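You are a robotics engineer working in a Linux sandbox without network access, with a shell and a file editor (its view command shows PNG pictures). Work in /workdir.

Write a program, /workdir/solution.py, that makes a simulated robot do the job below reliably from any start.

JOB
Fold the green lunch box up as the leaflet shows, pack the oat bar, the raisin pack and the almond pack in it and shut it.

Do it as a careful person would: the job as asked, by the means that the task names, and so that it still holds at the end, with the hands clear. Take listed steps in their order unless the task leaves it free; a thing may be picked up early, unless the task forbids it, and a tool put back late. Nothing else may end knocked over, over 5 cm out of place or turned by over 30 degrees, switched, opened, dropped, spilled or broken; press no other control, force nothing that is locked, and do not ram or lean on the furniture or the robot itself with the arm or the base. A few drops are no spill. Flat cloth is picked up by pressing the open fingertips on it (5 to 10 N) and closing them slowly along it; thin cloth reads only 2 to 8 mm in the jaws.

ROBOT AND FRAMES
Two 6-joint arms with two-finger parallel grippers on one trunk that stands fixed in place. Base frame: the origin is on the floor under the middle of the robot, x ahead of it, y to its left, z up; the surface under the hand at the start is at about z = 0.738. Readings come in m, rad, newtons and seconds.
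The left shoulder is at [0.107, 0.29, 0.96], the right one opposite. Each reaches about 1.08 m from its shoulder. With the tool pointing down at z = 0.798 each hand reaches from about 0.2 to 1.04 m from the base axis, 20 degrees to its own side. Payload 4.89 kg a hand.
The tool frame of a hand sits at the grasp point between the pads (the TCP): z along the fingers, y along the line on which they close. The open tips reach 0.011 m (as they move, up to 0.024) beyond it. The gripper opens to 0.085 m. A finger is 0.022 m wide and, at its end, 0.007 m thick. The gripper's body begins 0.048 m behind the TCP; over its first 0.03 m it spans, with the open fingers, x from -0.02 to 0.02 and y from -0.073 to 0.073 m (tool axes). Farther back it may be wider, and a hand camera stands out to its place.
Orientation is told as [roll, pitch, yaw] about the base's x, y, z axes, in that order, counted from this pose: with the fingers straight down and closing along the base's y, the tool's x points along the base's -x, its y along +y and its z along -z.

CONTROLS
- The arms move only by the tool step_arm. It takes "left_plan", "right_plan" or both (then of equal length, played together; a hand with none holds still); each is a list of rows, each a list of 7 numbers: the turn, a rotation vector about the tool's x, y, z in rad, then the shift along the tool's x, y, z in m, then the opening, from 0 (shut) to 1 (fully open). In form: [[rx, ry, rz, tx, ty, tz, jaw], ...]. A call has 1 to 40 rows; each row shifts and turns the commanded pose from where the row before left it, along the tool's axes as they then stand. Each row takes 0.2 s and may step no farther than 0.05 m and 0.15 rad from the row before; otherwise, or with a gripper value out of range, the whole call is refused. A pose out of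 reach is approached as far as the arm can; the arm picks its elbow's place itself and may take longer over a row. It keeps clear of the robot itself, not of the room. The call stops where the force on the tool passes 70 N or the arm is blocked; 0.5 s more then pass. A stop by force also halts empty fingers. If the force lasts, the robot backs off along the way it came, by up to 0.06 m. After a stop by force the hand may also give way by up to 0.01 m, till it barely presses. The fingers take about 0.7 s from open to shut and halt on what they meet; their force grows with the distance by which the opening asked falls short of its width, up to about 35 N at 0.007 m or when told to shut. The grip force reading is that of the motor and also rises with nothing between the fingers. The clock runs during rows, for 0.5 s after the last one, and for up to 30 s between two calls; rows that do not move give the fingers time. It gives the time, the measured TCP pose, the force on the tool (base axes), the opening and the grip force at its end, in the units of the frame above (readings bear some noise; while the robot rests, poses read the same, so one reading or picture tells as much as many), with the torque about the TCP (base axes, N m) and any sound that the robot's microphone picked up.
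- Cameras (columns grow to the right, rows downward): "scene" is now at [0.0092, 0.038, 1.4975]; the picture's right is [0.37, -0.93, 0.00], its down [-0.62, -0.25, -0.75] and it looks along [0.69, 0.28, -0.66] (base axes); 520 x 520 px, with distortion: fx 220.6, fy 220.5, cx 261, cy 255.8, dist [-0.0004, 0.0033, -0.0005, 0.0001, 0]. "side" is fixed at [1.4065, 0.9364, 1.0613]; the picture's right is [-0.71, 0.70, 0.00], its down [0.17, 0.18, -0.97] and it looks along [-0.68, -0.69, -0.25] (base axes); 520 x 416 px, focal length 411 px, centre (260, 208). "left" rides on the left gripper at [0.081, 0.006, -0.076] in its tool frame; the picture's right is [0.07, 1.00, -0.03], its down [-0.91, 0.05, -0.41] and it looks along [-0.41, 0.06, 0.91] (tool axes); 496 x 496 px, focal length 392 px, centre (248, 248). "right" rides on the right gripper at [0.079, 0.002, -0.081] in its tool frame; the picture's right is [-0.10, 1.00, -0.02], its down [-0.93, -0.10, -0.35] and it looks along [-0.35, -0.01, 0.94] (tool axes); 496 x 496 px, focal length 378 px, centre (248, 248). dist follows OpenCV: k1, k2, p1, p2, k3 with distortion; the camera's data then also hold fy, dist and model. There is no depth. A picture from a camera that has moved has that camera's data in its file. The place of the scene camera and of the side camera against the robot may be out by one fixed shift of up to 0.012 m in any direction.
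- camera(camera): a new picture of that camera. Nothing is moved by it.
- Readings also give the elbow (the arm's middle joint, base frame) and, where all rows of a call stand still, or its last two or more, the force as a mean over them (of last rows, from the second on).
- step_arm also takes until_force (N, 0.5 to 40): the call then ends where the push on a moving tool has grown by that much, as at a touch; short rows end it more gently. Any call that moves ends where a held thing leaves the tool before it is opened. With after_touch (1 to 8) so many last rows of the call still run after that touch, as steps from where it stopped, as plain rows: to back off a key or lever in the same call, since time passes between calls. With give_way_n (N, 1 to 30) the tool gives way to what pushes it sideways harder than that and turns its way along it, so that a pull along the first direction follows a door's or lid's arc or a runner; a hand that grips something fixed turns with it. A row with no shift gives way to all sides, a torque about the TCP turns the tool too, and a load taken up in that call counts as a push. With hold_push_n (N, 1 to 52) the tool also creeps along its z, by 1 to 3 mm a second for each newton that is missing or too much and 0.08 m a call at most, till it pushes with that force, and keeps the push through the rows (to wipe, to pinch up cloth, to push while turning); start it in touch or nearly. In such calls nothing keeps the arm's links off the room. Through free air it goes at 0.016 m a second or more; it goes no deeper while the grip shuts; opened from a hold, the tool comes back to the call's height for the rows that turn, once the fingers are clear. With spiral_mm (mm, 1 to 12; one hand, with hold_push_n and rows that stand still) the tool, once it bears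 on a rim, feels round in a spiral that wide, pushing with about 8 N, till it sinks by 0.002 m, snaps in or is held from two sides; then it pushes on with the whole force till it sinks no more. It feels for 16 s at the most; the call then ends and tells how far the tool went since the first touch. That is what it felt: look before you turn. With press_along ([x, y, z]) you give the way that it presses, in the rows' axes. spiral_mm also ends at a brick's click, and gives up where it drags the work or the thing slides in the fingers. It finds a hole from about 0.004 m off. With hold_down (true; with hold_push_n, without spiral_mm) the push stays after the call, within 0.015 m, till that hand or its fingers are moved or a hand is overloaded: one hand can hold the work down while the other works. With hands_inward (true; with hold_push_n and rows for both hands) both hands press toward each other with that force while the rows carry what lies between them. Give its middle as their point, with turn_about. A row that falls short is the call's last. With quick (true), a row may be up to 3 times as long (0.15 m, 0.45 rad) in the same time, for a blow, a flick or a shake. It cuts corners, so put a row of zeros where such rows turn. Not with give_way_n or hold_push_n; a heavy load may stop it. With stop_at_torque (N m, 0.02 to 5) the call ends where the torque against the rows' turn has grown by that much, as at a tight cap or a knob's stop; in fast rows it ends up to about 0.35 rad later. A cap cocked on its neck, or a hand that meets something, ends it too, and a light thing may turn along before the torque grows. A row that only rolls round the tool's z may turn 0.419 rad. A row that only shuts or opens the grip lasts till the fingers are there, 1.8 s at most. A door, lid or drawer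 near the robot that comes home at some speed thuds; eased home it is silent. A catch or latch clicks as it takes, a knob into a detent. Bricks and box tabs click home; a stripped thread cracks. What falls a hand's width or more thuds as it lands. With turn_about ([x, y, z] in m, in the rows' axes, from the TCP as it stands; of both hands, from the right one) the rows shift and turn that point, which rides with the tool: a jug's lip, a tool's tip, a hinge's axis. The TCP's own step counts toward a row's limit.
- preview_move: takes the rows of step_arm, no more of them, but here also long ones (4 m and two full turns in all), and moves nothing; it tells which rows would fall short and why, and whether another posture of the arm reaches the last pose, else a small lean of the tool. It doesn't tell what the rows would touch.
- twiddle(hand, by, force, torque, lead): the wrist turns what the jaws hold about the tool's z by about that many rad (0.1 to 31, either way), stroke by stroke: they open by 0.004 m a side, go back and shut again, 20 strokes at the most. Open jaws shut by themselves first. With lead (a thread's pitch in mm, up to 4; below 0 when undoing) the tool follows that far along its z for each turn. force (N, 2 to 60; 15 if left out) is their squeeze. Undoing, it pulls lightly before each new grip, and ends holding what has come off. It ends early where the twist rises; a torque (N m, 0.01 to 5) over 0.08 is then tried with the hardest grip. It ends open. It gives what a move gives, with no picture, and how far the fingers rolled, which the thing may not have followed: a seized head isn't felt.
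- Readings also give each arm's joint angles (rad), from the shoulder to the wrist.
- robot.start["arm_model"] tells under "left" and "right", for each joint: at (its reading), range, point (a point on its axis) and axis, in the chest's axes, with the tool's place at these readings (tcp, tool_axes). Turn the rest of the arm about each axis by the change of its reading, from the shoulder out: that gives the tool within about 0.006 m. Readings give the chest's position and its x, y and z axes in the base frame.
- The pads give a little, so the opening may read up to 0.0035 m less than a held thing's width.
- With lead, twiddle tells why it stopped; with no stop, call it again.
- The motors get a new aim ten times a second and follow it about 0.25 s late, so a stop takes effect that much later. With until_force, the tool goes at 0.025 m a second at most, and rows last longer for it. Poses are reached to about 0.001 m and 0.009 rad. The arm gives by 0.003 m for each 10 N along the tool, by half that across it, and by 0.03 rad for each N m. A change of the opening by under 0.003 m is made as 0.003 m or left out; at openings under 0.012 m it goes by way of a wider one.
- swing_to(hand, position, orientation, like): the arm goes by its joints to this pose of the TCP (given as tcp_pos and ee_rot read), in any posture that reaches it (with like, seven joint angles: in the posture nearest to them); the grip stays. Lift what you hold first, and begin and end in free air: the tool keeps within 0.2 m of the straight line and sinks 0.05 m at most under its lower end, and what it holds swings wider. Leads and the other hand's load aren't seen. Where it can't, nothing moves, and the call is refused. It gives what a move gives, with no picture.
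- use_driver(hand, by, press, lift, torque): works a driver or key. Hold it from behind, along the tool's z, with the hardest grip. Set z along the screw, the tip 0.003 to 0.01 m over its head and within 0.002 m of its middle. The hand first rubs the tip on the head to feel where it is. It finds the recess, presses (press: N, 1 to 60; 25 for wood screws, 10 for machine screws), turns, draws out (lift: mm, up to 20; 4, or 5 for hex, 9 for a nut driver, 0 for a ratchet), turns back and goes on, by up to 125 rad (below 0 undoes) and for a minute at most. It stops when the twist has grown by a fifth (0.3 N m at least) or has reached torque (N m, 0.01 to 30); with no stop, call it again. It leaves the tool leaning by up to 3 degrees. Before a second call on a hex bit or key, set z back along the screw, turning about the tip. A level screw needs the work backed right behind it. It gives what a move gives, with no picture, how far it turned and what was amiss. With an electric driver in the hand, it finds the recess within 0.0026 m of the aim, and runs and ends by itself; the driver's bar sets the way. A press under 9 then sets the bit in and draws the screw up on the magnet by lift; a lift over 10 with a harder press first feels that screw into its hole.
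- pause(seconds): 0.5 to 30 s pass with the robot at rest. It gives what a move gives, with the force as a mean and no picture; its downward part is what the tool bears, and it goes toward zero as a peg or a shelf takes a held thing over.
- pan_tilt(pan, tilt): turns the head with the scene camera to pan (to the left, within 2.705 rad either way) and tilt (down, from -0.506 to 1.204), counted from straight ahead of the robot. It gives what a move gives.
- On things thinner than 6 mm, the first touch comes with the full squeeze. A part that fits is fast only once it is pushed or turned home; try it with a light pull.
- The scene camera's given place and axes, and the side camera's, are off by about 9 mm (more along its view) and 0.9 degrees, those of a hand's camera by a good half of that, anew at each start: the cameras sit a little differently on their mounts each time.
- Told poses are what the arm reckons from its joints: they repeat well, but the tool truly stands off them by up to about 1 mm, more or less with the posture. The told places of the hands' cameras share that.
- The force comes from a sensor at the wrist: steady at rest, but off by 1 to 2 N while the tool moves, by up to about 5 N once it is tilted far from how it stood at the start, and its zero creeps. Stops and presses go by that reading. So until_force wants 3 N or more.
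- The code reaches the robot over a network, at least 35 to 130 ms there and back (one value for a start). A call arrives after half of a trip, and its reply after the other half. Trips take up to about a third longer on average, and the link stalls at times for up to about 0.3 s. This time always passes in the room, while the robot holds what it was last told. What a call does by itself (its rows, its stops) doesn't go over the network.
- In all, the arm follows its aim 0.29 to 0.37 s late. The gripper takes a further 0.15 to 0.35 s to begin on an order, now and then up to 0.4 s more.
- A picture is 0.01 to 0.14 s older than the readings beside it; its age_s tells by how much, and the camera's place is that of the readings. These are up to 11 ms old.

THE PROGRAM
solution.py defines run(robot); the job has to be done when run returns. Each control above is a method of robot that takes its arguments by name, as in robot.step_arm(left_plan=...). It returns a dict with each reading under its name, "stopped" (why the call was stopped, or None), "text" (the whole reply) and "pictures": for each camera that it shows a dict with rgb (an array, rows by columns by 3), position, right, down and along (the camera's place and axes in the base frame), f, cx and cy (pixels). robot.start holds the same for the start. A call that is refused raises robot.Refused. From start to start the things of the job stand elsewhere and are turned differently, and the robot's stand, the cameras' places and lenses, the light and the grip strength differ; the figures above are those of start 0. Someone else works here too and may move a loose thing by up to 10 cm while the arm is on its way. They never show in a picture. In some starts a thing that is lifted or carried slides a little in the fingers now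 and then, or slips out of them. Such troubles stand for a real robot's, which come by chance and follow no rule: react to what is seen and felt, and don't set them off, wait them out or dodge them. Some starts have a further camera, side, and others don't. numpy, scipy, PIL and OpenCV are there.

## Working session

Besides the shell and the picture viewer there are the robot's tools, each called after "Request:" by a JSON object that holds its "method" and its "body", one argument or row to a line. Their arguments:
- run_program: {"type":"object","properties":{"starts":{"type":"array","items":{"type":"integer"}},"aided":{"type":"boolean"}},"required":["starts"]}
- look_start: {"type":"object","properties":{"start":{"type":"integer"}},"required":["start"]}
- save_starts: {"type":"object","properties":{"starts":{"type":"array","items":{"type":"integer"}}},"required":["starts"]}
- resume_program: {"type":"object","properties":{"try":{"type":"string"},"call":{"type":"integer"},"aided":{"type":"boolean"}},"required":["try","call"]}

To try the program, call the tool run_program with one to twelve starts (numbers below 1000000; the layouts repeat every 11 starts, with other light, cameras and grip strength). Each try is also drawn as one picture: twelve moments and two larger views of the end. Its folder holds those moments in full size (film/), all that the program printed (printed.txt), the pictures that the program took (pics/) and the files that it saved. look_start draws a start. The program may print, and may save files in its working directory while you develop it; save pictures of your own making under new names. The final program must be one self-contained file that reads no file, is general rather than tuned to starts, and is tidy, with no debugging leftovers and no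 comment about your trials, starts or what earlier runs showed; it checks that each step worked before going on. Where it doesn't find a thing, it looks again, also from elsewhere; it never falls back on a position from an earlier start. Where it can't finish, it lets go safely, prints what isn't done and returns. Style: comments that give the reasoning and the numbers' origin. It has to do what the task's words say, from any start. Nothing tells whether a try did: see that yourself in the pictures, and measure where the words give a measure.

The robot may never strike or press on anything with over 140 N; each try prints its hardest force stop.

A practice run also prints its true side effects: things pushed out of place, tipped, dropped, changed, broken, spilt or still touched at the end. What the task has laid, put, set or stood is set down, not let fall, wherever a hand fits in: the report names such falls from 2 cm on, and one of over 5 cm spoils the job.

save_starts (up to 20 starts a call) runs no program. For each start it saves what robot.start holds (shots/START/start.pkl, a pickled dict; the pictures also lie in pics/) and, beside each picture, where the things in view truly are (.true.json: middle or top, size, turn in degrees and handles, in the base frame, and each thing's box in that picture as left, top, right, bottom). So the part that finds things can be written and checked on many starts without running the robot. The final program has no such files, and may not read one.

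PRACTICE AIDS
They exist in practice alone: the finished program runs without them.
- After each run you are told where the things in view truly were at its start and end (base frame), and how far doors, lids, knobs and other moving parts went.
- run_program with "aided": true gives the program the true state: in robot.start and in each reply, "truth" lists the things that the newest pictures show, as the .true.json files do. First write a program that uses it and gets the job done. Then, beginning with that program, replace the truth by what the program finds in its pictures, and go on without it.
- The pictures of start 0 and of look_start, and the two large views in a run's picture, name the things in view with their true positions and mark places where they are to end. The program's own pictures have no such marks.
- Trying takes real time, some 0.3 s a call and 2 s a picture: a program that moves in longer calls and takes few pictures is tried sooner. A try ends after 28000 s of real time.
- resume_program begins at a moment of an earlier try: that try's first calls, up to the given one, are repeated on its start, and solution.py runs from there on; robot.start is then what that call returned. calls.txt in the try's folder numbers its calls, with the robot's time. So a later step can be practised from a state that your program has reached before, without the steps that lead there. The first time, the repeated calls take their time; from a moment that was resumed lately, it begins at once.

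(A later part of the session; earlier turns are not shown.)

View /tmp/o.png

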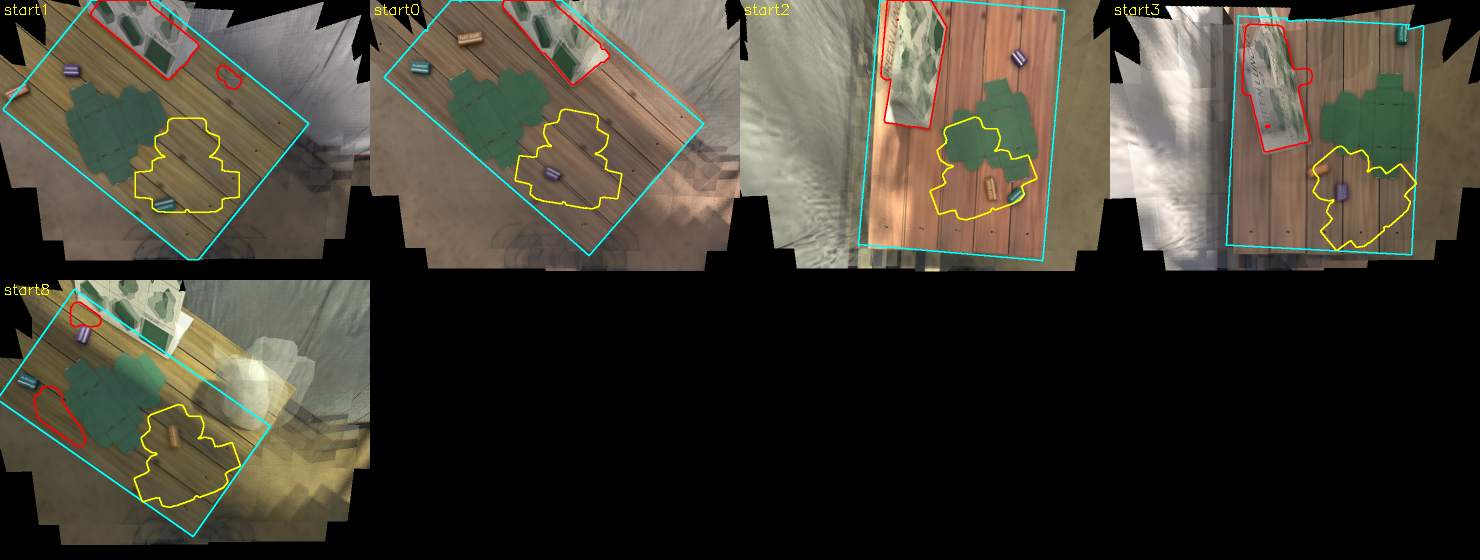

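```bash
cd /workdir && ls && wc -l src/*.py && cat src/00* 2>/dev/null; cat src/10_base.py src/20_arms.py
```

```text
__pycache__
dev
pics
runs
shots
solution.py
src
start0
  147 src/10_base.py
  105 src/20_arms.py
  140 src/30_eyes.py
  225 src/40_box.py
  219 src/50_strokes.py
  113 src/60_room.py
   97 src/70_bench.py
  237 src/80_fold.py
  225 src/85_snacks.py
   52 src/90_run.py
 1560 total
"""Fold the green lunch box, pack the three snacks in it and shut it.

Plan
  1. Survey the table with the hand cameras and choose a place where both arms reach round the box.
  2. Park the snacks that lie in the way and slide the flat blank to that place.
  3. Fold in the leaflet's order: front and back wall, four ears, side walls, inner walls rolled in till their
     tabs click, lid wings and tuck flap. The card weighs less than its creases resist, so one hand always
     holds it while the other folds.
  4. Lay the snacks in, tuck the lid in and press it home.
After every step both hand cameras look, and a model of the blank is fitted to their pictures. That tells where
the box now stands and how far each crease is folded, so a step that fell short is done again.

Lengths are in mm, angles in degrees and forces in N, except where the robot is called. The box frame has its
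origin on the table under the middle of the box's floor, y toward the lid and z up.
"""
from collections import namedtuple
from contextlib import contextmanager, suppress
from itertools import groupby

import cv2
import numpy as np
from scipy.optimize import least_squares
from scipy.spatial.transform import Rotation

LEFT, RIGHT = -1, 1          # a hand goes by the sign of the box's x on its side
FRONT, BACK = -1, 1          # likewise the two long walls, by the sign of y
HANDS = {LEFT: "left", RIGHT: "right"}
X, Y, Z = np.eye(3)


class Setback(Exception):
    """A move or a check went wrong; the hands may still be on the work."""


# ---------------------------------------------------------------- geometry

def unit(v):
    return np.asarray(v, float) / np.linalg.norm(v)


def turn(axis, angle):
    return cv2.Rodrigues(np.radians(angle) * np.asarray(axis, float))[0]


def tilt(toward, angle):
    """The upright, leant by an angle toward a level direction."""
    return unit(toward) * np.sin(np.radians(angle)) + Z * np.cos(np.radians(angle))


def axes(z, x):
    """Axes with this z, and with x as near to the given one as can be."""
    y = unit(np.cross(z, x))
    return np.column_stack([np.cross(y, unit(z)), y, unit(z)])


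def span(*keys, by):
    """Numbers or rows that run through the keys in steps no longer than `by`."""
    values = [np.asarray(keys[0], float)]
    for key in keys[1:]:
        count = max(1, int(np.ceil(np.abs(key - values[-1]).max() / by)))
        values += list(np.linspace(values[-1], key, count + 1)[1:])
    return values


class Frame:
    """A place p and axes R. As the pose of a hand it also has the jaws' opening (None: as it is)."""

    def __init__(self, p=(0, 0, 0), R=np.eye(3), jaw=None):
        self.p, self.R, self.jaw = np.array(p, float), R, jaw

    def __call__(self, points):
        return np.asarray(points) @ self.R.T + self.p

    def __matmul__(self, other):
        return Frame(self(other.p), self.R @ other.R, other.jaw)

    def inverse(self):
        return Frame(-self.p @ self.R, self.R.T)

    def moved(self, shift):
        return Frame(self.p + shift, self.R, self.jaw)

    def back(self, distance):
        return self.moved(-distance * self.R[:, 2])

    def above(self, height):
        return self.moved(Z * max(0, height - self.p[2]))

    def opened(self, jaw):
        return Frame(self.p, self.R, jaw)

    @property
    def yaw(self):
        return np.degrees(np.arctan2(self.R[1, 0], self.R[0, 0]))


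# ---------------------------------------------------------------- the blank

CARD = 2.8          # thickness; the creases lie in the card's middle plane
Panel = namedtuple("Panel", "parent out crease outline")


def blank_panels():
    """The die cut, measured in close pictures of the flat blank. Each panel hangs on its parent by a crease that
    lies `crease` from the origin in the direction `out`, and folds upward."""
    def whole(half):
        return half + [(-x, y) for x, y in half[::-1]]

    panels = {
        "floor": Panel(None, None, None, whole([(90.7, -54), (90.7, 54)])),
        ("wall", FRONT): Panel("floor", -Y, 54, whole([(87.6, -54), (87.6, -108.5), (11, -108.5), (6, -99)])),
        ("wall", BACK): Panel("floor", Y, 54, whole([(87.6, 54), (87.6, 109)])),
        "lid": Panel(("wall", BACK), Y, 109, whole([(79.8, 109), (79.8, 213.6)])),
        "flap": Panel("lid", Y, 213.6, whole([(75, 213.6), (75, 246), (70, 257), (58, 263)]))}
    ear = [(87.6, 57), (135, 57), (138, 63), (138, 91), (113, 106), (87.6, 107)]
    wing = [(79.8, 111), (101, 121), (110, 131), (123, 150), (125.5, 158), (125.5, 190), (79.8, 207)]
    for side in HANDS:
        def add(name, parent, outline):
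            panels[name] = Panel(parent, side * X, outline[0][0], [(side * x, y) for x, y in outline])

        for end in (FRONT, BACK):
            add(("ear", side, end), ("wall", end), [(x, end * y) for x, y in ear])
        add(("outer", side), "floor", [(90.7, -55.5), (146, -55.5), (146, 55.5), (90.7, 55.5)])
        add(("rim", side), ("outer", side), [(146, -52), (152.5, -52), (152.5, 52), (146, 52)])
        add(("inner", side), ("rim", side), [(152.5, -51.5), (206.5, -48), (206.5, 48), (152.5, 51.5)])
        add(("wing", side), "lid", wing)
    return panels


PANELS = blank_panels()


def folded(angles):
    """For each panel, the frame that takes its points on the flat blank to where these folds put them."""
    frames = {"floor": Frame()}
    for name, panel in PANELS.items():
        if panel.parent:
            pivot = panel.out * panel.crease + Z * CARD / 2
            R = turn([panel.out[1], -panel.out[0], 0], angles.get(name, 0))
            frames[name] = frames[panel.parent] @ Frame(pivot - R @ pivot, R)
    return frames


def corners(name, z=CARD):
    return np.array([(x, y, z) for x, y in PANELS[name].outline])


# ---------------------------------------------------------------- the arms

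OPEN = 85.0


def tip_length(jaw):
    """How far the fingertips stand beyond the TCP: they swing on 57.5 mm links, from 11 open to 24 shut."""
    return np.sqrt(57.5 ** 2 - (jaw / 2 - 5.6) ** 2) - 33.1


def tip(point, up=Z, camera=-Y, jaw=0, finger=(0, 0, 0), edge=0):
    """The pose that has the fingertips at a point, the wrist toward `up` and the camera toward `camera`. With
    `finger`, the point is on the pad of the finger on that side; `edge` shifts it across the pad."""
    R = axes(-np.asarray(up, float), camera)
    return Frame(point - R @ [edge, np.sign(R[:, 1] @ finger) * jaw / 2, tip_length(jaw)], R, jaw)


class Arms:
    """Turns lists of poses in the base frame into the rows of step_arm."""

    def __init__(self, robot):
        self.robot, self.reply, self.clicks = robot, robot.pause(seconds=0.5), 0
        self.aim = {hand: self.pose(hand).opened(min(OPEN, self.width(hand))) for hand in HANDS}

    def read(self, hand, what):
        return np.array(self.reply[f"{HANDS[hand]}_{what}"])

    def pose(self, hand):
        R = Rotation.from_euler("xyz", self.read(hand, "ee_rot")).as_matrix()
        return Frame(1000 * self.read(hand, "tcp_pos"), R @ np.diag([-1, 1, -1]))

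    def width(self, hand):
        return 1000 * float(self.read(hand, "gripper_width"))

    def resync(self, hand):
        """After a stop or a press the robot counts its rows from where the hand really is."""
        self.aim[hand] = self.pose(hand).opened(self.aim[hand].jaw)

    def wait(self, seconds):
        while seconds >= 0.5:
            self.reply = self.robot.pause(seconds=float(min(seconds, 30)))
            seconds -= 30

    def steps(self, hand, poses, step):
        """The way through the poses in rows of at most `step` mm and 8 degrees."""
        way = [self.aim[hand]]
        for pose in poses:
            last = way[-1]
            spin = Rotation.from_matrix(last.R.T @ pose.R).as_rotvec(degrees=True)
            count = int(max(np.linalg.norm(pose.p - last.p) / step, np.linalg.norm(spin) / 8)) + 1
            jaw = last.jaw if pose.jaw is None else pose.jaw
            way += [Frame(last.p + (pose.p - last.p) * part, last.R @ turn(spin, part), jaw)
                    for part in np.arange(1, count + 1) / count]
        return way[1:]

    def row(self, hand, pose):
        change, self.aim[hand] = self.aim[hand].inverse() @ pose, pose
        return np.r_[Rotation.from_matrix(change.R).as_rotvec(), change.p / 1000, np.clip(pose.jaw / OPEN, 0, 1)].tolist()

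    def move(self, hand, poses, **options):
        return self.move_together({hand: poses}, **options)

    def move_together(self, poses, step=30, carrying=False, **options):
        """Take each hand through its poses. Returns whether a touch asked for by until_force ended the move."""
        ways = {hand: self.steps(hand, poses[hand], step) for hand in poses}
        done, count, repeats = 0, max(map(len, ways.values())), 0
        while done < count:
            plans = {HANDS[hand] + "_plan": [self.row(hand, way[min(i, len(way) - 1)]) for i in range(count)[done:done + 40]]
                     for hand, way in ways.items()}
            self.reply = self.robot.step_arm(**plans, **options)
            text, stopped = self.reply["text"], self.reply["stopped"]
            self.clicks += text.count("click")
            if not stopped and "out of reach" not in text:
                done += 40
                continue
            for hand in ways:
                self.resync(hand)
            if "held thing left" in text:
                if carrying or repeats == 6:
                    raise Setback("it slipped out of the fingers")
                # Also told when card slides off a finger, as it is meant to: carry on from that row.
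                done += int(text.split("stopped in row ")[1].split()[0].strip(":")) - 1
                repeats += 1
            elif stopped and "until_force" in options:
                return True
            else:
                raise Setback(f"the arm stopped: {stopped or 'out of reach'}")
        return False

    def touch(self, hand, pose, force=3):
        """Creep toward a pose; gives the pose of the touch, or None if nothing was met."""
        return self.aim[hand] if self.move(hand, [pose], step=2, until_force=force) else None

    def press(self, hand, force, poses=None):
        """Bear straight down with this force, and go on doing so after the call."""
        self.move(hand, poses or [self.aim[hand]] * 6, step=10, hold_push_n=force, hold_down=True,
                  press_along=(-self.aim[hand].R[2]).tolist())

    def ease(self, hand):
        """End a press. The arm has given by up to 20 mm, so the aim is known again only after rising by more."""
        self.resync(hand)
        self.move(hand, [self.aim[hand].moved(22 * Z)] * 2, step=12)
        self.resync(hand)
```

```bash
cd /workdir && cat src/30_eyes.py
```

```text
# ---------------------------------------------------------------- the cameras

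def blur(image, sigma):
    return cv2.GaussianBlur(image, (0, 0), sigma)


def paint(image, outline, value=1):
    """Fill a polygon whose corners are given to a fraction of a pixel."""
    return cv2.fillPoly(image, [np.round(np.clip(outline, -9999, 9999) * 16).astype(np.int32)], value, shift=4)


class View:
    """A hand camera's picture, with the means to compare it with things in the base frame."""

    def __init__(self, picture, hand, tool, errors):
        self.hand, self.errors = hand, errors
        R = np.column_stack([picture["right"], picture["down"], picture["along"]])
        self.told = Frame(1000 * np.array(picture["position"]), Rotation.from_matrix(R).as_matrix())
        self.K = np.array([[picture["f"], 0, picture["cx"] - 0.5],
                           [0, picture.get("fy", picture["f"]), picture["cy"] - 0.5], [0, 0, 1]])
        rgb = cv2.undistort(np.array(picture["rgb"]), self.K, np.array(picture.get("dist", np.zeros(5)), float))
        # In logarithms, light and shade add the same to all channels; the 12 keeps dark pixels' grain down.
        self.log = np.log(rgb.astype(np.float32) + 12)
        self.green = self.log[..., 1] - self.log[..., 0]
        self.free = np.ones(rgb.shape[:2], np.float32)          # 0 where the hand's own open fingers are
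        finger = np.array([(x, y, z) for x in (-14, 14) for y, z in ((37, 15), (56, 15), (76, -42), (37, -42))])
        palm = [(x, y, -45) for x in (-20, 38) for y in (-45, 45)]
        for part in (finger, finger * [1, -1, 1], palm):
            paint(self.free, cv2.convexHull(self.pixels(tool(part)).astype(np.float32))[:, 0], 0)

    @property
    def camera(self):
        return self.told @ self.errors[self.hand]

    def pixels(self, points):
        rays = self.camera.inverse()(points) @ self.K.T
        return rays[..., :2] / np.maximum(rays[..., 2:], 1)

    def from_above(self, image, plane, size, cell):
        """The image as it lies on a frame's xy plane; columns run along x and rows along y from its origin."""
        plane = self.camera.inverse() @ plane
        H = self.K @ np.column_stack([cell * plane.R[:, 0], cell * plane.R[:, 1], plane.p])
        return cv2.warpPerspective(image, H, size, flags=cv2.INTER_LINEAR | cv2.WARP_INVERSE_MAP)


class Eyes:
    """The two hand cameras. `errors` is how each truly sits against its told place, once that is measured."""

    def __init__(self, robot, arms):
        self.robot, self.arms, self.errors = robot, arms, {hand: Frame() for hand in HANDS}
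        self.mounts = {hand: arms.pose(hand).inverse() @ self.view(hand).told for hand in HANDS}

    def view(self, hand):
        picture = self.robot.camera(camera=HANDS[hand])["pictures"][HANDS[hand]]
        return View(picture, hand, self.arms.pose(hand), self.errors)

    def pose(self, hand, eye, target, camera):
        """The hand's pose from which its camera, on the side `camera` of the hand, looks from eye at target."""
        along = np.subtract(target, eye)
        return (Frame(eye, axes(along, np.cross(along, camera))) @ self.mounts[hand].inverse()).opened(OPEN)


# ---------------------------------------------------------------- finding the snacks

# Mean sizes (they vary by 8 %), the letters' share of the width, and the wrapper's colour against its white print.
Snack = namedtuple("Snack", "length width letters colour")
SNACKS = {"almond pack": Snack(70, 42, 0.21, (0.25, 0.55, 0.58)),
          "raisin pack": Snack(58, 40, 0.24, (0.48, 0.30, 0.62)),
          "oat bar": Snack(90, 34, 0.34, (0.95, 0.56, 0.26))}
SNACK_HEIGHT = 16
Sighting = namedtuple("Sighting", "place scale score")          # place: the top's middle, x along the length


def smear(image):
    """Blur a label along its length till its letters run into one band."""
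    return cv2.GaussianBlur(image, (0, 0), sigmaX=2, sigmaY=0.8)


def label(snack):
    """Masks, 2 mm a pixel, of the wrapper, the white print (the name over a stripe), a 4 mm margin of
    surroundings, and a sheen that grows along the wrapper."""
    u, v = np.meshgrid((np.arange(-16, 4 * snack.length + 16) + 0.5) / (4 * snack.length) - 0.5,
                       (np.arange(-16, 4 * snack.width + 16) + 0.5) / (4 * snack.width) - 0.5)
    top = (abs(u) < 0.5) & (abs(v) < 0.5)
    white = top * (abs(v + 0.28) < 0.07) + 0.45 * (abs(u) < 0.41) * (abs(v - 0.12) < snack.letters / 2)
    masks = blur(np.dstack([top - white, white, ~top, top * u]).astype(np.float32), 3)
    return smear(cv2.resize(masks, None, fx=1 / 8, fy=1 / 8, interpolation=cv2.INTER_AREA))


def find_snack(view, name, near, radius):
    """The best sighting of a snack whose top is level with `near` and within the radius of it, or None.
    Colour alone won't do, as the oat bar can have the wood's: the print's pattern is searched for at all turns,
    and the wrapper's hue is then judged against the print, which takes the camera's colour cast out."""
    snack = SNACKS[name]
    masks = label(snack)
    shape = masks.shape[1::-1]
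    middle = np.array([shape[0] - 1, shape[1] - 1, 0.0])
    hue = unit(np.log(snack.colour) - np.log(snack.colour).mean())
    # The print is both lighter and paler than the wrapper, which sets it off from shadows and gaps in the wood.
    cues = np.dstack([view.log[..., np.argmin(snack.colour)], view.log @ -hue, view.free]).astype(np.float32)
    pattern = masks[3:-3, 4:-4, 1]
    cells, peaks = int(radius + snack.length / 2), []

    def window(image):
        mean = cv2.blur(image, pattern.shape[::-1], anchor=(0, 0))
        return mean[:1 - pattern.shape[0], :1 - pattern.shape[1]]

    for yaw in range(0, 360, 6):
        plane = Frame(near, turn(Z, yaw)) @ Frame([-cells, -cells, 0])
        *flats, free = cv2.split(smear(view.from_above(cues, plane, (cells, cells), 2)))
        match = sum(cv2.matchTemplate(flat, pattern, cv2.TM_CCOEFF)
                    / np.sqrt(window(flat * flat) - window(flat) ** 2 + grain ** 2)
                    for flat, grain in zip(flats, (0.08, 0.03))) / (2 * pattern.size * pattern.std())
        _, peak, _, corner = cv2.minMaxLoc(match * (window(free) > 0.9))
        peaks.append((peak, plane @ Frame(2 * np.array([*corner, 0]) + middle - [8, 6, 0])))

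    def compare(place, scale):
        patch = view.from_above(view.log, place @ Frame(-scale * middle), shape, 2 * scale)
        patch = smear(np.exp(patch)).reshape(-1, 3)
        colours = np.linalg.lstsq(masks.reshape(-1, 4), patch, rcond=None)[0]
        weight = 1 - 0.7 * masks[..., 2].reshape(-1, 1)          # the surroundings need not be of one colour
        rest = weight * (patch - masks.reshape(-1, 4) @ colours)
        return rest.ravel() / (np.linalg.norm(weight * (patch - patch.mean(0))) + 1), np.log(colours.clip(5))

    sightings = []
    for peak, guess in sorted(peaks, key=lambda entry: -entry[0])[:8]:
        def adjusted(v):
            return guess @ Frame([v[0] - 100, v[1] - 100, 0], turn(Z, v[2] - 100)), v[3] / 100

        if peak > 0.4:
            # Shift, turn and per cent of size are all counted from 100, which makes the solver probe by 0.5.
            best = least_squares(lambda v: compare(*adjusted(v))[0], [100.0] * 4, bounds=(85, 115),
                                 diff_step=0.005, max_nfev=15).x
            rest, colours = compare(*adjusted(best))
            tint = colours[0] - colours[1]
            if rest @ rest < 0.25 and tint.mean() < -0.2 and tint @ hue > max(0.12, 0.8 * np.sqrt(3) * tint.std()):
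                sightings.append(Sighting(*adjusted(best), 1 - rest @ rest))
    return max(sightings, key=lambda sighting: sighting.score, default=None)
```

```bash
cd /workdir && cat src/40_box.py
```

```text
# ---------------------------------------------------------------- finding the box

def panel_faces(name):
    """A flat panel's faces as (corners, normal, green): its two printed sides and the brown edges that are cut."""
    top, bottom = corners(name), corners(name, 0)
    creases = [panel for other, panel in PANELS.items() if panel.parent and name in (other, panel.parent)]
    faces = []
    for i in range(len(top)):
        ends = top[[i - 1, i]]
        if not any(np.allclose(ends @ panel.out, panel.crease) for panel in creases):
            normal = unit(np.cross(ends[1] - ends[0], Z))
            faces.append((np.vstack([ends, bottom[[i, i - 1]]]), normal * np.sign(normal @ (top[i] - top.mean(0))), 0))
    return faces + [(top, Z, 1), (bottom, -Z, 1)]


FACES = {name: panel_faces(name) for name in PANELS}
# The lid's outside bears two white peaks, and a title that is half white.
FACES["lid"] += [(np.array([(x, y, 0) for x, y in outline]), -Z, green) for outline, green in
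                 [([(-32, 163), (-10, 125), (3, 145), (12, 136), (31, 163)], 0),
                  ([(-59, 173), (57, 173), (57, 186), (-59, 186)], 0.4)]]


class Box:
    """Where the box stands and how far each panel is folded."""

    def __init__(self, place, angles=None):
        self.place, self.angles = place, dict(angles or dict.fromkeys(PANELS, 0.0))

    def frames(self):
        return {name: self.place @ frame for name, frame in folded(self.angles).items()}


def shrink(image, level):
    return blur(cv2.resize(image, None, fx=1 / level, fy=1 / level, interpolation=cv2.INTER_AREA), 1)


def silhouette(view, frames, level):
    """The green that a view should show, `level` times smaller than its picture. Far and low panels are painted
    first, so that the near and high ones cover them."""
    camera = view.camera
    lens = view.K * [[4 / level], [4 / level], [1]] + np.outer([1, 1, 0], Z) * (2 / level - 0.5)
    canvas = np.zeros([4 * round(size / level) for size in view.green.shape], np.uint8)
    middles = {name: frame(corners(name).mean(0)) for name, frame in frames.items()}
    for name in sorted(frames, key=lambda name: middles[name][2] - np.linalg.norm(middles[name] - camera.p)):
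        seen_from = frames[name].inverse() @ camera
        to_picture = seen_from.R @ lens.T
        for points, normal, green in FACES[name]:
            if (seen_from.p - points[0]) @ normal > 0:
                rays = (points - seen_from.p) @ to_picture
                paint(canvas, rays[:, :2] / np.maximum(rays[:, 2:], 1), 255 * green)
    return blur(cv2.resize(canvas, None, fx=0.25, fy=0.25, interpolation=cv2.INTER_AREA) / np.float32(255), 1)


def greenness(view, frames):
    """1 on the card and 0 on the table, by the colours that these two have in this very picture."""
    expected = cv2.resize(silhouette(view, frames, 4), view.green.shape[::-1])
    on_card = (expected > 0.9) & (view.free > 0)
    around = (expected < 0.1) & (blur(expected, 20) > 0.03) & (view.free > 0)
    if on_card.sum() < 500:
        raise Setback("the box is out of view")
    card, table = np.percentile(view.green[on_card], 60), np.percentile(view.green[around], 40)
    return np.clip((view.green - (card + table) / 2) * 2 / max(card - table, 0.1) + 0.5, 0, 1).astype(np.float32)


def fit_box(views, box, loose=(), expected=None, calibrate=False):
    """Move and fold the model till its outline matches the views. `loose` panels may have moved a little; those in
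    `expected` should have these angles now, but may stand at any. With `calibrate`, the cameras' seats on the
    hands are fitted too. Gives the box and how well it matches (1 at best)."""
    expected, errors = expected or {}, views[0].errors
    loose = [name for name in PANELS if name in loose or name in expected]
    before, start = (np.r_[box.place.p[:2], box.place.yaw, [angles[name] for name in loose], [0] * 12 * calibrate]
                     for angles in (box.angles, {**box.angles, **expected}))
    spread = np.r_[30, 30, 10, [12] * len(loose), ([5] * 3 + [0.5] * 3) * 2 * calibrate]      # how far each may be off
    probe = np.r_[1, 1, 0.3, [0.7] * len(loose), ([1] * 3 + [0.15] * 3) * 2 * calibrate]      # about a pixel's worth
    green = [greenness(view, box.frames()) for view in views]
    seen = {level: np.concatenate([shrink(image, level).ravel() for image in green]) for level in (8, 4, 2)}
    free = {level: np.concatenate([shrink(view.free, level).ravel() > 0.9 for view in views]) for level in seen}

    def model(v):
        for hand, error in zip(HANDS, v[3 + len(loose):].reshape(-1, 6)):
            errors[hand] = Frame(error[:3], turn(error[3:], 1))
        return Box(Frame([*v[:2], box.place.p[2]], turn(Z, v[2])), {**box.angles, **dict(zip(loose, v[3:]))})

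    def drawn(v, level):
        frames = model(v).frames()
        return np.concatenate([silhouette(view, frames, level).ravel() for view in views])

    def misfit(v, level):
        rest = (drawn(v, level) - seen[level])[free[level]]
        return level * rest @ rest + np.sum(((v - start) / spread) ** 2)

    # First try each number alone over its whole range: the box may have been moved, or a fold may have failed.
    v = min(start, before, key=lambda trial: misfit(trial, 8)).copy()
    ranges = [(i, start[i] + spread[i] * np.arange(-4, 4.1, 0.4)) for i in range(3)]
    ranges += [(i, np.arange(-30, 121, 6) if name in expected else start[i] + np.arange(-24, 25, 6))
               for i, name in enumerate(loose, 3)]
    for i, values in ranges[:3] + ranges * 2:
        v = min([v] + [np.r_[v[:i], value, v[i + 1:]] for value in values], key=lambda trial: misfit(trial, 8))
    # Then Gauss-Newton steps from coarse to fine, which heed large misfits (other green things) less.
    for level in np.repeat([8, 4, 2], 4):
        image = drawn(v, level)
        rim = free[level] & (image > 0.005) & (image < 0.995)
        rest = (seen[level] - image)[rim]
        slopes = np.array([(drawn(v + step, level) - drawn(v - step, level))[rim] / (2 * step.sum())
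                           for step in np.diag(probe * level / 3)])
        weighted = slopes * level / (1 + (rest / 0.3) ** 2)
        v += np.linalg.solve(weighted @ slopes.T + np.diag(spread ** -2.0), weighted @ rest - (v - start) / spread ** 2)
    image = drawn(v, 8)
    near = free[8] & (image > 0.005)
    return model(v), 1 - np.abs(image - seen[8])[near].sum() / image[near].sum()


# ---------------------------------------------------------------- the table

def solid(mask, width):
    """A mask without its parts that are narrower than so many cells."""
    return cv2.morphologyEx(np.uint8(mask), cv2.MORPH_OPEN, cv2.getStructuringElement(cv2.MORPH_ELLIPSE, (width, width))) > 0


def rectangle(mask, judged):
    """The rectangle that holds the most of a mask and the least of the other judged cells. Its sides are found
    strip by strip: each ends where less than a third of the strips beyond would be mask."""
    rows, columns = np.indices(mask.shape, np.float32)
    worth, options = np.where(mask, 2, -1 * judged), []
    for angle in range(90):
        inside = np.ones_like(mask)
        for a in np.radians([angle, angle + 90]):
            strip = (columns * np.float32(np.cos(a)) + rows * np.float32(np.sin(a)) + mask.shape[1]).astype(int)
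            total = np.cumsum(np.bincount(strip[inside], worth[inside]))
            end = np.argmax(total - np.minimum.accumulate(total))
            inside &= (strip > np.argmin(total[:end + 1])) & (strip <= end)
        options.append(inside)
    return max(options, key=lambda inside: worth[inside].sum())


class Table:
    """A map of the table top as the survey's views show it, in 2 mm cells that cover all the arms can reach."""
    CELL, CORNER, SIZE = 2, (150, -860), (560, 860)

    def __init__(self, views, height):
        self.views, self.plane = views, Frame([*self.CORNER, height])
        self.seen = [self.flat(view, view.free) > 0.99 for view in views]
        self.to_edge = self.to_obstacle = None

    def flat(self, view, image):
        return view.from_above(image, self.plane, self.SIZE, self.CELL)

    def cells(self, points):
        return (np.asarray(points)[..., :2] - self.CORNER) / self.CELL

    def at(self, layer, points):
        column, row = np.moveaxis(np.clip(self.cells(points), 0, np.subtract(self.SIZE, 1)).astype(int), -1, 0)
        return layer[row, column]

    def distances(self, outlines):
        """For each cell, how far it is from the nearest of these polygons."""
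        mask = np.ones(self.SIZE[::-1], np.uint8)
        for outline in outlines:
            paint(mask, self.cells(outline), 0)
        return self.depth(mask)

    def depth(self, mask):
        return self.CELL * cv2.distanceTransform(mask.astype(np.uint8), cv2.DIST_L2, 5).clip(0, 999)

    def find_blank(self):
        """The place and turn at which the blank's shape is greenest against a 25 mm border round it."""
        green = sum(self.flat(view, view.green) * seen for view, seen in zip(self.views, self.seen))
        green = shrink((green / np.maximum(sum(self.seen), 1)).clip(-0.2, 0.5).astype(np.float32), 4)
        cell, best = 4 * self.CELL, (0.2, None)          # card and wood differ by 0.35 or more in any light
        for yaw in range(0, 360, 4):
            shape = np.zeros((81, 81), np.float32)
            for name in PANELS:
                paint(shape, Frame(R=turn(Z, yaw))(corners(name))[:, :2] / cell + 40)
            border = cv2.dilate(shape, np.ones((7, 7))) - shape
            _, peak, _, spot = cv2.minMaxLoc(cv2.filter2D(green, -1, shape / shape.sum() - border / border.sum()))
            if peak > best[0]:
                best = peak, Box(self.plane @ Frame([*(cell * np.add(spot, 0.4)), 0], turn(Z, yaw)))
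        return best[1]

    def compare_views(self):
        """Laid onto the top's plane, two views show the same grain only on the top itself. Gives the cells where
        some pair of views agrees, where all pairs differ in brightness by over 6 %, and where any pair looked."""
        greys = [self.flat(view, view.log.mean(2)) for view in self.views]
        grains = [blur(grey, 0.8) - blur(grey, 3) for grey in greys]
        grains = [seen * grain / np.sqrt(blur(grain * grain, 3) + 1e-5) for grain, seen in zip(grains, self.seen)]
        power = [blur(grain * grain, 7) for grain in grains]
        agree, alike, judged = np.zeros((3, *self.SIZE[::-1]), bool)
        for i, view in enumerate(self.views):
            for j in range(max(0, i - 2), i):
                if self.views[j].hand == view.hand:          # one camera's errors are the same in both views
                    both = self.seen[i] & self.seen[j]
                    agree |= both & (blur(grains[i] * grains[j], 7) > 0.55 * np.sqrt(power[i] * power[j] + 0.01))
                    alike |= both & (blur(np.abs(blur(greys[i] - greys[j], 2)), 5) < 0.06)
                    judged |= both
        return agree, judged & ~alike, judged

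    def find_top(self, known):
        """Find the top's edges and what stands on it, apart from the `known` outlines."""
        agree, differ, judged = self.compare_views()
        to_known = self.distances(known)
        _, parts, sizes, _ = cv2.connectedComponentsWithStats(solid(agree | (to_known < 8), 17).astype(np.uint8))
        top = parts == 1 + np.argmax(sizes[1:, cv2.CC_STAT_AREA])
        self.to_edge = self.depth(rectangle(top, judged) & np.any(self.seen, 0))

        # Deep shade and glare hide the grain too. So a patch without it counts as a thing only if it differs from
        # view to view or is partly pale; what is pale and joins it, as the foot of a stand, belongs to it.
        open_top = (self.to_edge > 30) & (to_known > 15)
        pale = solid(open_top & (self.warmth(top & open_top) < -0.15), 11)
        parts = cv2.connectedComponents(np.uint8(pale | solid(open_top & judged & ~top, 25)))[1]
        self.to_obstacle = self.depth(~np.isin(parts, parts[(parts > 0) & solid((pale | differ) & ~top, 15)]))

    def warmth(self, wood):
        """Red over blue against that of equally bright wood, at its highest in any view. Paper, glass and painted
        things fall short of the wood by 0.2 or more."""
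        best = np.full(wood.shape, -1.0)
        for view, seen in zip(self.views, self.seen):
            red, green, blue = cv2.split(blur(self.flat(view, view.log), 1.5))
            if np.count_nonzero(seen & wood) > 5000:
                samples = np.c_[green[seen & wood], (red - blue)[seen & wood]]
                light, warm = np.transpose([np.percentile(part, 60, axis=0)
                                            for part in np.array_split(samples[np.argsort(samples[:, 0])], 4)])
                best[seen] = np.maximum(best, red - blue - np.interp(green, light, np.maximum.accumulate(warm)))[seen]
        return best
```

```bash
cd /workdir && cat src/50_strokes.py src/60_room.py
```

```text
# ---------------------------------------------------------------- the folding strokes, in the box frame
#
# A crease keeps about half of the angle that it is bent to, and up to 60 % if it is held there for half a minute.
# So a panel that is to stand at 90 degrees is bent to 155 degrees or more. A stroke is a list of poses, in which
# a number stands for so many seconds of holding still.

Edge = namedtuple("Edge", "crease out camera length lean")          # lean: of the hand, as it lets the edge go
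Hold = namedtuple("Hold", "pose force preload")


def flap_edge(hand):
    return Edge((20 * hand, 213.6), Y, hand * X, 49.4, 10)          # leaning farther would cost reach


def front_edge(hand):
    return Edge((24 * hand, -54), -Y, hand * X, 54.4, 20)          # just beside the thumb notch


def side_edge(hand):
    return Edge((149.3 * hand, 0), hand * X, -Y, 57.2, 20)          # the rim's two creases bend as one


def pad(edge, radius, angle, lean, jaw=60):
    """The end of the outer finger's pad under a panel that stands at this angle, so far from its crease."""
    point = np.r_[edge.crease, CARD / 2] + radius * tilt(edge.out, 90 - angle) + CARD / 2 * tilt(edge.out, 180 - angle)
    return tip(point, tilt(edge.out, lean), edge.camera, jaw, finger=edge.out)


def lift_stroke(edge):
    """No finger gets under flat card. So the pad presses on the cut edge (5 mm of the arm's give are about 10 N),
    takes it up by friction as far as that grips, and lets it down gently, since a snap would undo the crease."""
    up = span((0, 5, 5), (30, 4.4, 15), (62, 4.4, 20), by=4)
    down = span((55, 3, 20), (27, 3, edge.lean), by=7) + [(27, -6, edge.lean)]
    return [pad(edge, edge.length - bite, angle, lean) for angle, bite, lean in up + down]


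def sweep(edge, jaw, *keys, by=5):
    """Carry a panel round on the pad, overlapping it by 12 mm. Keys: angle, radius of its edge, lean of the hand."""
    return [pad(edge, radius, angle, lean, jaw).back(-12) if angle < 90 - lean
            else pad(edge, radius - 12, angle, lean, jaw) for angle, radius, lean in span(*keys, by=by)]


def poke(panel, point, angles, up, camera=-Y):
    """The shut fingertips laid against a point of a panel's outer face."""
    frame = folded(angles)[panel]
    outward = -frame.R[:, 2]
    ends = np.array([(x, side * y, z) for x in (-11, 11) for side in (-1, 1) for y, z in ((7, 0), (13, -5))])
    stand_off = np.max(-ends @ axes(-np.array(up), camera).T @ outward)
    return tip(frame([*point, 0]) + stand_off * outward, up, camera)


def back_stroke(hand):
    """Flap, lid and back wall go over together, as only the flap has a free edge. The back wall's crease has the
    longest lever, so it takes nearly all of the bend."""
    edge = Edge((20 * hand, 54), Y, hand * X, None, None)
    over = sweep(edge, 68, (5, 213, 10), (5.5, 203, 10), (20, 196, 10), (25, 194, 12), (45, 194, 20), (60, 194, 20),
                 (120, 194, 0), (152, 194, 0), by=3)
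    return over + [10] + sweep(edge, 68, (152, 194, 0), (120, 194, 0), (60, 194, 20), by=4)


def push_stroke(hand, start, end, seconds):
    """Push on the back wall itself, coming in from the side under the lid, which leans over it."""
    def at(angle):
        up = (0.4 * hand, np.interp(angle, [55, 90, 150], [1.2, 0.75, 0]), 1)
        return poke(("wall", BACK), (35 * hand, 94), {("wall", BACK): angle}, up, (hand, 0.6, 0))

    way = [tip([210 * hand, 40, 136], Z, hand * X), at(start).moved([140 * hand, 15, 15]), at(start).moved(15 * Y)]
    push = [at(angle) for angle in span(start, end, by=5)]
    return way + push + [seconds] + (way + push)[::-1]


def front_stroke(hand, start):
    edge = Edge((35 * hand, -54), -Y, hand * X, None, None)
    over = sweep(edge, 42, (start, 61, 20), (start, 53, 20), (60, 53, 20), (156, 53, 30))
    return over + [30] + sweep(edge, 42, (156, 53, 30), (60, 53, 20))


def ear_stroke(hand, end):
    """Fold an ear flat onto its wall and let it spring back at once, which leaves it square. At the back the hand
    leans far out to pass under the lid's wing."""
    leans = np.array({BACK: [(-25, 1.15, 0.45), (0, 1.15, 0.4), (45, 1.1, -0.1), (90, 0.7, -0.4), (130, 0.4, -0.5),
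                             (180, 0.3, -0.5)],
                      FRONT: [(0, 0.3, -0.6), (45, 0.45, -0.45), (90, 0.5, -0.2), (180, 0.35, 0)]}[end]).T

    def at(angle):
        up = (hand * np.interp(angle, leans[0], leans[1]), np.interp(angle, leans[0], leans[2]), 1)
        return poke(("ear", hand, end), (124.6 * hand, 69 * end), {("wall", end): 80, ("ear", hand, end): angle}, up)

    push = [at(angle) for angle in span(-22, 185, 75, by=7)]
    return [push[0].back(50).moved(30 * Z), push[0].back(30)] + push + [push[-1].back(80)]


def side_stroke(hand):
    """Stand a side up against the ears; it sinks back to about 40 degrees."""
    edge = Edge((90.7 * hand, 0), hand * X, -Y, None, None)
    return (sweep(edge, 51, (9, 122, 20), (10, 112, 20), (40, 105, 20), (50, 105, 20))
            + sweep(edge, 21, (50, 105, 20), (60, 105, 20), (104, 105, 26), (50, 105, 20), (50, 120, 20)))


def roll_stroke(hand):
    """The outer finger brings the side upright and bends the inner wall over the ears, the inner finger draws that
    down inside the box, and the two then squeeze the walls together. Keys: x of the two pads, and their height."""
    def at(inner, outer, height):
        return tip([hand * (inner + outer) / 2, 0, height], tilt(-Y, 15), jaw=outer - inner)

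    keys = span((185, 233, 125), (185, 233, 75), (150, 198, 82), (110, 158, 90), (66, 114, 86), by=8)
    keys += span((66, 114, 86), (52, 100, 72), (48, 96, 58), (46, 94, 48), (48, 93, 38), (56, 92.5, 28),
                 (64, 92.2, 22), (74, 92.2, 18), (80, 92.2, 18), (85, 90, 18), by=3)
    return [at(*key) for key in keys] + [0.5] + [at(72, 102, 18)] * 4 + [at(72, 102, 90)]


def on_rim(hand, y, height):
    return tip([86 * hand, y, height], tilt(-Y, 12), edge=11)


def wing_stroke(hand, seconds):
    """Fold a wing flat onto the lid, which gives a little. It has to stay at 87 degrees or more, or it would land
    on the side wall's rim when the lid shuts."""
    def at(angle):
        up = (hand * np.interp(angle, [45, 150], [1, 0.55]), np.interp(angle, [0, 60, 150], [0.5, -0.2, -0.6]), 1)
        lid = np.interp(angle, [0, 60, 150, 175], [7, 12, -2, -10])
        return poke(("wing", hand), (115.8 * hand, 164), {("wall", BACK): 90, "lid": lid, ("wing", hand): angle}, up)

    out, home = ([at(angle) for angle in span(*ends, by=7)] for ends in ((-35, 175), (175, 55)))
    return [out[0].back(40)] + out + [seconds] + home + [home[-1].back(70)]


def on_lid(lid, distance):
    """A point on the middle line of the lid's outside, so far from the flap's crease."""
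    return folded({("wall", BACK): 90, "lid": lid})["lid"]([0, 213.6 - distance, 0])


def on_flap(lid, flap, distance):
    return folded({("wall", BACK): 90, "lid": lid, "flap": flap})["flap"]([0, 213.6 + distance, 0])


def flap_stroke(hand, lid, flap):
    """A push on the upright flap's face would only bend the lid. So the fingertip drags the flap forward till its
    edge slides under the tip, and presses that edge down in line with the lid's crease; then it goes on with the
    face, as far as the wings let it (117 degrees)."""
    def at(point, lean=0, edge=0):
        return tip(point + 25 * hand * X, tilt(-Y, lean), edge=edge)

    if flap < 40:
        behind = on_lid(lid, 0)[1] + 22
        stroke = [at(point) for point in span((0, behind, 240), (0, behind, 185), (0, -25, 185), by=15)]
        stroke += [at(on_flap(*key[:2], 49.4) - CARD / 2 * Z, key[2])
                   for key in span((24, 24, 0), (19, 36, 12), (12, 52, 18), (4, 75, 18), (0, 100, 18), by=5)]
    else:
        stroke = [at(on_flap(*key, 38), 18, -11) for key in span((lid, 20), (0, 100), by=5)]
    return (stroke + [at(on_flap(0, angle, 38), 18, -11) for angle in (108, 113, 118)] + [3]
            + [at(on_flap(0, angle, 38), lean, -11) for angle, lean in span((118, 18), (45, 0), by=8)])


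def open_stroke(edge, angle):
    """Push the flap's edge back till the lid leans by the angle, to make room for a hand over the box."""
    far = on_flap(angle, 55, 49.4)[1] - 11
    return [tip([0, y, edge[2] - 22], tilt(-Y, 10)) for y in span(edge[1] - 30, far, edge[1] - 10, by=8)]


def tuck_stroke(hand, lid):
    """The rear finger brings the lid half way down. The front finger then bends the flap in to 112 degrees, since
    it clears the front wall only from 103 on, and both carry on till it is inside. The rear finger ends the job."""
    def rear(point, lean, jaw=50):
        return tip(point, tilt(-Y, lean), hand * X, jaw, finger=Y)

    def both(angle, flap, distance):
        front = on_flap(angle, flap, distance)
        line = np.linspace(on_lid(angle, 5), on_lid(angle, 90), 400)
        point = line[np.argmin(abs(np.linalg.norm(line - front, axis=1) - 50))]
        return rear(point, np.degrees(np.arctan2(point[2] - front[2], point[1] - front[1])))

    first = min(lid - 13, 15)
    push = [rear(on_lid(angle, distance), lean, OPEN)
            for angle, distance, lean in span((first, 12, 0), (15, 25, 0), (45, 25, -22), by=4)]
    return (push + [rear(on_lid(45, 25), -22, jaw) for jaw in (78, 71, 64, 57, 50, 50, 50)] + [0.5]
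            + [both(*key) for key in span((45, 45, 28), (52, 112, 36), by=7)]
            + [both(*key) for key in span((52, 112, 36), (64, 112, 32), (74, 106, 22), by=1.5)]
            + [rear([0, y, z], lean) for y, z, lean in span((0, 72, 10), (-25, 72, 8), (-28, 58, 5), by=4)])


def bear(point, toward, lean, force, preload=(0, 0, 0)):
    """Shut fingertips bearing on flat card. The preload (N) works against the push that the other hand will give."""
    pose = tip([*point, CARD], tilt([*toward, 0], lean))
    return Hold(pose.moved(Z * (np.abs(pose.R[2, :2]) @ [11, 6] + 1)), force, np.array(preload))


def lid_hold(hand):
    return bear((25 * hand, 140), (hand, -0.27), 25, 35, 6 * Y)


def side_hold(hand):
    return bear((112 * hand, -22), (hand, -0.18), 50, 25)          # leaning well out of the lid's way


def floor_hold(hand):
    return bear((25 * hand, 10), (hand, -0.36), 28, 35, -6 * Y)


def middle_hold(hand):
    return bear((20 * hand, 5), (hand, -1.4), 16, 30, -3 * hand * X)          # steep, to fit between the ears


def rim_hold(hand):
    """Open fingers on the outer edge of a side wall: the one place that the closing lid leaves free."""
    return Hold(tip([92.1 * hand, 0, 58.8], tilt(hand * X, 25), hand * X, 68, edge=-4), 22, np.zeros(3))


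def front_pinch(hand):
    """Take the front wall between the fingers, wherever it leans, and set it upright."""
    keys = [(-66, 70, 42), (-66, 28, 42), (-60, 28, 25), (-54, 28, 13)] + [(-54, 28, 0)] * 3
    return [tip([52 * hand, y, z], tilt(hand * X, 7), hand * X, jaw) for y, z, jaw in keys]


def side_pinch(hand):
    grip = [tip([87.5 * hand, -26, 40], tilt(-Y, 30), jaw=jaw) for jaw in (30, 4, 4, 4, 4)]
    return [grip[0].back(80)] + grip


# ---------------------------------------------------------------- reach and room

class Room:
    """Tells by how many mm a pose is within an arm's reach, and clear of the robot and of what stands around."""
    # From arm_model: TCP to wrist, wrist link, the wrist's offset from the arm's plane, upper arm plus forearm.
    HAND, LINK, OFFSET, ARM = 242, 100, 134, 817

    def __init__(self, start):
        self.shoulders = {hand: 1000 * np.add(start["chest position"], start["arm_model"][name]["point"][0])
                          for hand, name in HANDS.items()}
        self.table = None
        self.to_box = np.full(Table.SIZE[::-1], np.inf)          # the box counts too while snacks are fetched

    def joints(self, hand, p, R):
        """The wrist's two joints and the forearm's end, and how far out the wrist is; for arrays of poses too."""
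        wrist = p - self.HAND * R[..., 2]
        x, y, _ = np.moveaxis(wrist - self.shoulders[hand], -1, 0)
        out = np.sqrt(np.maximum(x * x + y * y - self.OFFSET ** 2, 1))
        pan = np.arctan2(y, x) - hand * np.arctan2(self.OFFSET, out)
        across = np.stack([-np.sin(pan), np.cos(pan), 0 * pan], -1)
        link = np.cross(R[..., 2], across)
        second = wrist - self.LINK * link / np.linalg.norm(link, axis=-1, keepdims=True)
        return wrist, second, second - hand * self.OFFSET * across, out

    def reach(self, hand, p, R):
        """The last 10 mm are left unused, as a straight arm follows badly."""
        return self.ARM - 10 - np.linalg.norm(self.joints(hand, p, R)[2] - self.shoulders[hand], axis=-1)

    def spare(self, hand, p, R):
        *joints, out = self.joints(hand, p, R)
        spare = np.minimum(self.reach(hand, p, R), out - 200)          # nearer in, the hand would meet its own arm
        # Balls round the fingertips, knuckles, camera, flange and wrist. A thing on the table counts as 350 high.
        balls = [(p + R @ centre, radius) for centre, radius in
                 (([0, 0, 10], 25), ([0, 0, -45], 60), ([80, 0, -80], 35), ([0, 0, -150], 45))]
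        inward = (self.shoulders[hand] - joints[2]) * [1, 1, 0]
        forearm = [joints[2] + part * inward for part in (0.15, 0.3)]          # taken as level, though it mostly rises
        for centre, radius in balls + [(joint, 55) for joint in joints] + [(point, 42) for point in forearm]:
            beside = np.minimum(self.table.at(self.table.to_obstacle, centre), self.table.at(self.to_box, centre))
            above = np.maximum(centre[..., 2] - self.table.plane.p[2] - 350, 0)
            spare = np.minimum(spare, np.hypot(beside, above) - radius)
        return spare

    def spare_at(self, places, work):
        """The least spare room of some work (box frame poses for each hand), for each of these places of the box."""
        turns, spots = np.array([place.R for place in places]), np.array([place.p for place in places])
        spares = []
        for hand, stroke in work.items():
            # Poses within some 25 mm and 10 degrees of each other need only one check.
            poses = {(*np.round(pose.p / 25), *np.round(6 * pose.R[:, 2])): pose
                     for pose in stroke if isinstance(pose, Frame)}
            spares += [self.spare(hand, spots + turns @ pose.p, turns @ pose.R) for pose in poses.values()]
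        return np.min(spares, 0)


def back_work(hand):
    return {hand: lift_stroke(flap_edge(hand)) + back_stroke(hand), -hand: [lid_hold(-hand).pose, side_hold(-hand).pose]}


def push_work(hand):
    return {hand: push_stroke(hand, 60, 156, 0), -hand: [side_hold(-hand).pose]}


def front_work(hand):
    return {hand: lift_stroke(front_edge(hand)) + front_stroke(hand, 20), -hand: [floor_hold(-hand).pose]}


def lid_work(hand):
    return {hand: flap_stroke(hand, 0, 25) + tuck_stroke(hand, -20), -hand: [rim_hold(-hand).pose]}


def side_work(hand):
    return {hand: ear_stroke(hand, BACK) + ear_stroke(hand, FRONT) + lift_stroke(side_edge(hand))
            + roll_stroke(hand) + wing_stroke(hand, 0) + side_pinch(hand)}


def between(start, goal, part):
    """A place on the blank's way: it slides straight and turns evenly."""
    return Frame(start.p + part * (goal.p - start.p), turn(Z, part * (start.inverse() @ goal).yaw) @ start.R)


def footprint(place):
    return [place(corners(name)) for name in PANELS]


def choose_place(room, start):
    """Where to fold. Both arms must get at their side of the box, so it is to lie about squarely before the robot
    with the lid away, and to give way from there only as far as the table's edge or an obstacle asks."""
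    table, outline = room.table, np.vstack(footprint(Frame()))
    pressed = [(x, y, 0) for x in (-190, 190) for y in (-30, 30)] + [(x, y, 0) for x in (-40, 40) for y in (-110, 265)]
    places, spares = [], []
    leeway = min(table.at(table.to_obstacle, start(outline)).min() - 5, 25)
    for x in range(410, 720, 15):
        for y in range(-360, 361, 15):
            for yaw in range(-140, -39, 10):
                place = Frame([x, y, start.p[2]], turn(Z, yaw))
                spare = min(table.at(table.to_edge, place(pressed)).min(),
                            table.at(table.to_obstacle, place(outline)).min()) - 20
                if spare > 0:
                    places.append(place)
                    spares.append(spare)
    if not places:
        raise Setback("the table has no room for the blank")
    spares = [spares] + [room.spare_at(places, side_work(hand)) for hand in HANDS]
    spares += [np.maximum(*(room.spare_at(places, work(hand)) for hand in HANDS))          # either hand may do these
               for work in (back_work, push_work, front_work, lid_work)]
    cost = [0.04 * np.hypot(place.p[0] - 545, place.p[1]) + 0.3 * abs(place.yaw + 90) for place in places]
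    for i in np.argsort(cost - np.min(spares, 0).clip(None, 35)):
        way = [between(start, places[i], part)(outline) for part in np.linspace(0, 1, 20)]
        if table.at(table.to_obstacle, way).min() >= leeway:
            return places[i]
    raise Setback("the blank can't be slid to a free place")
```

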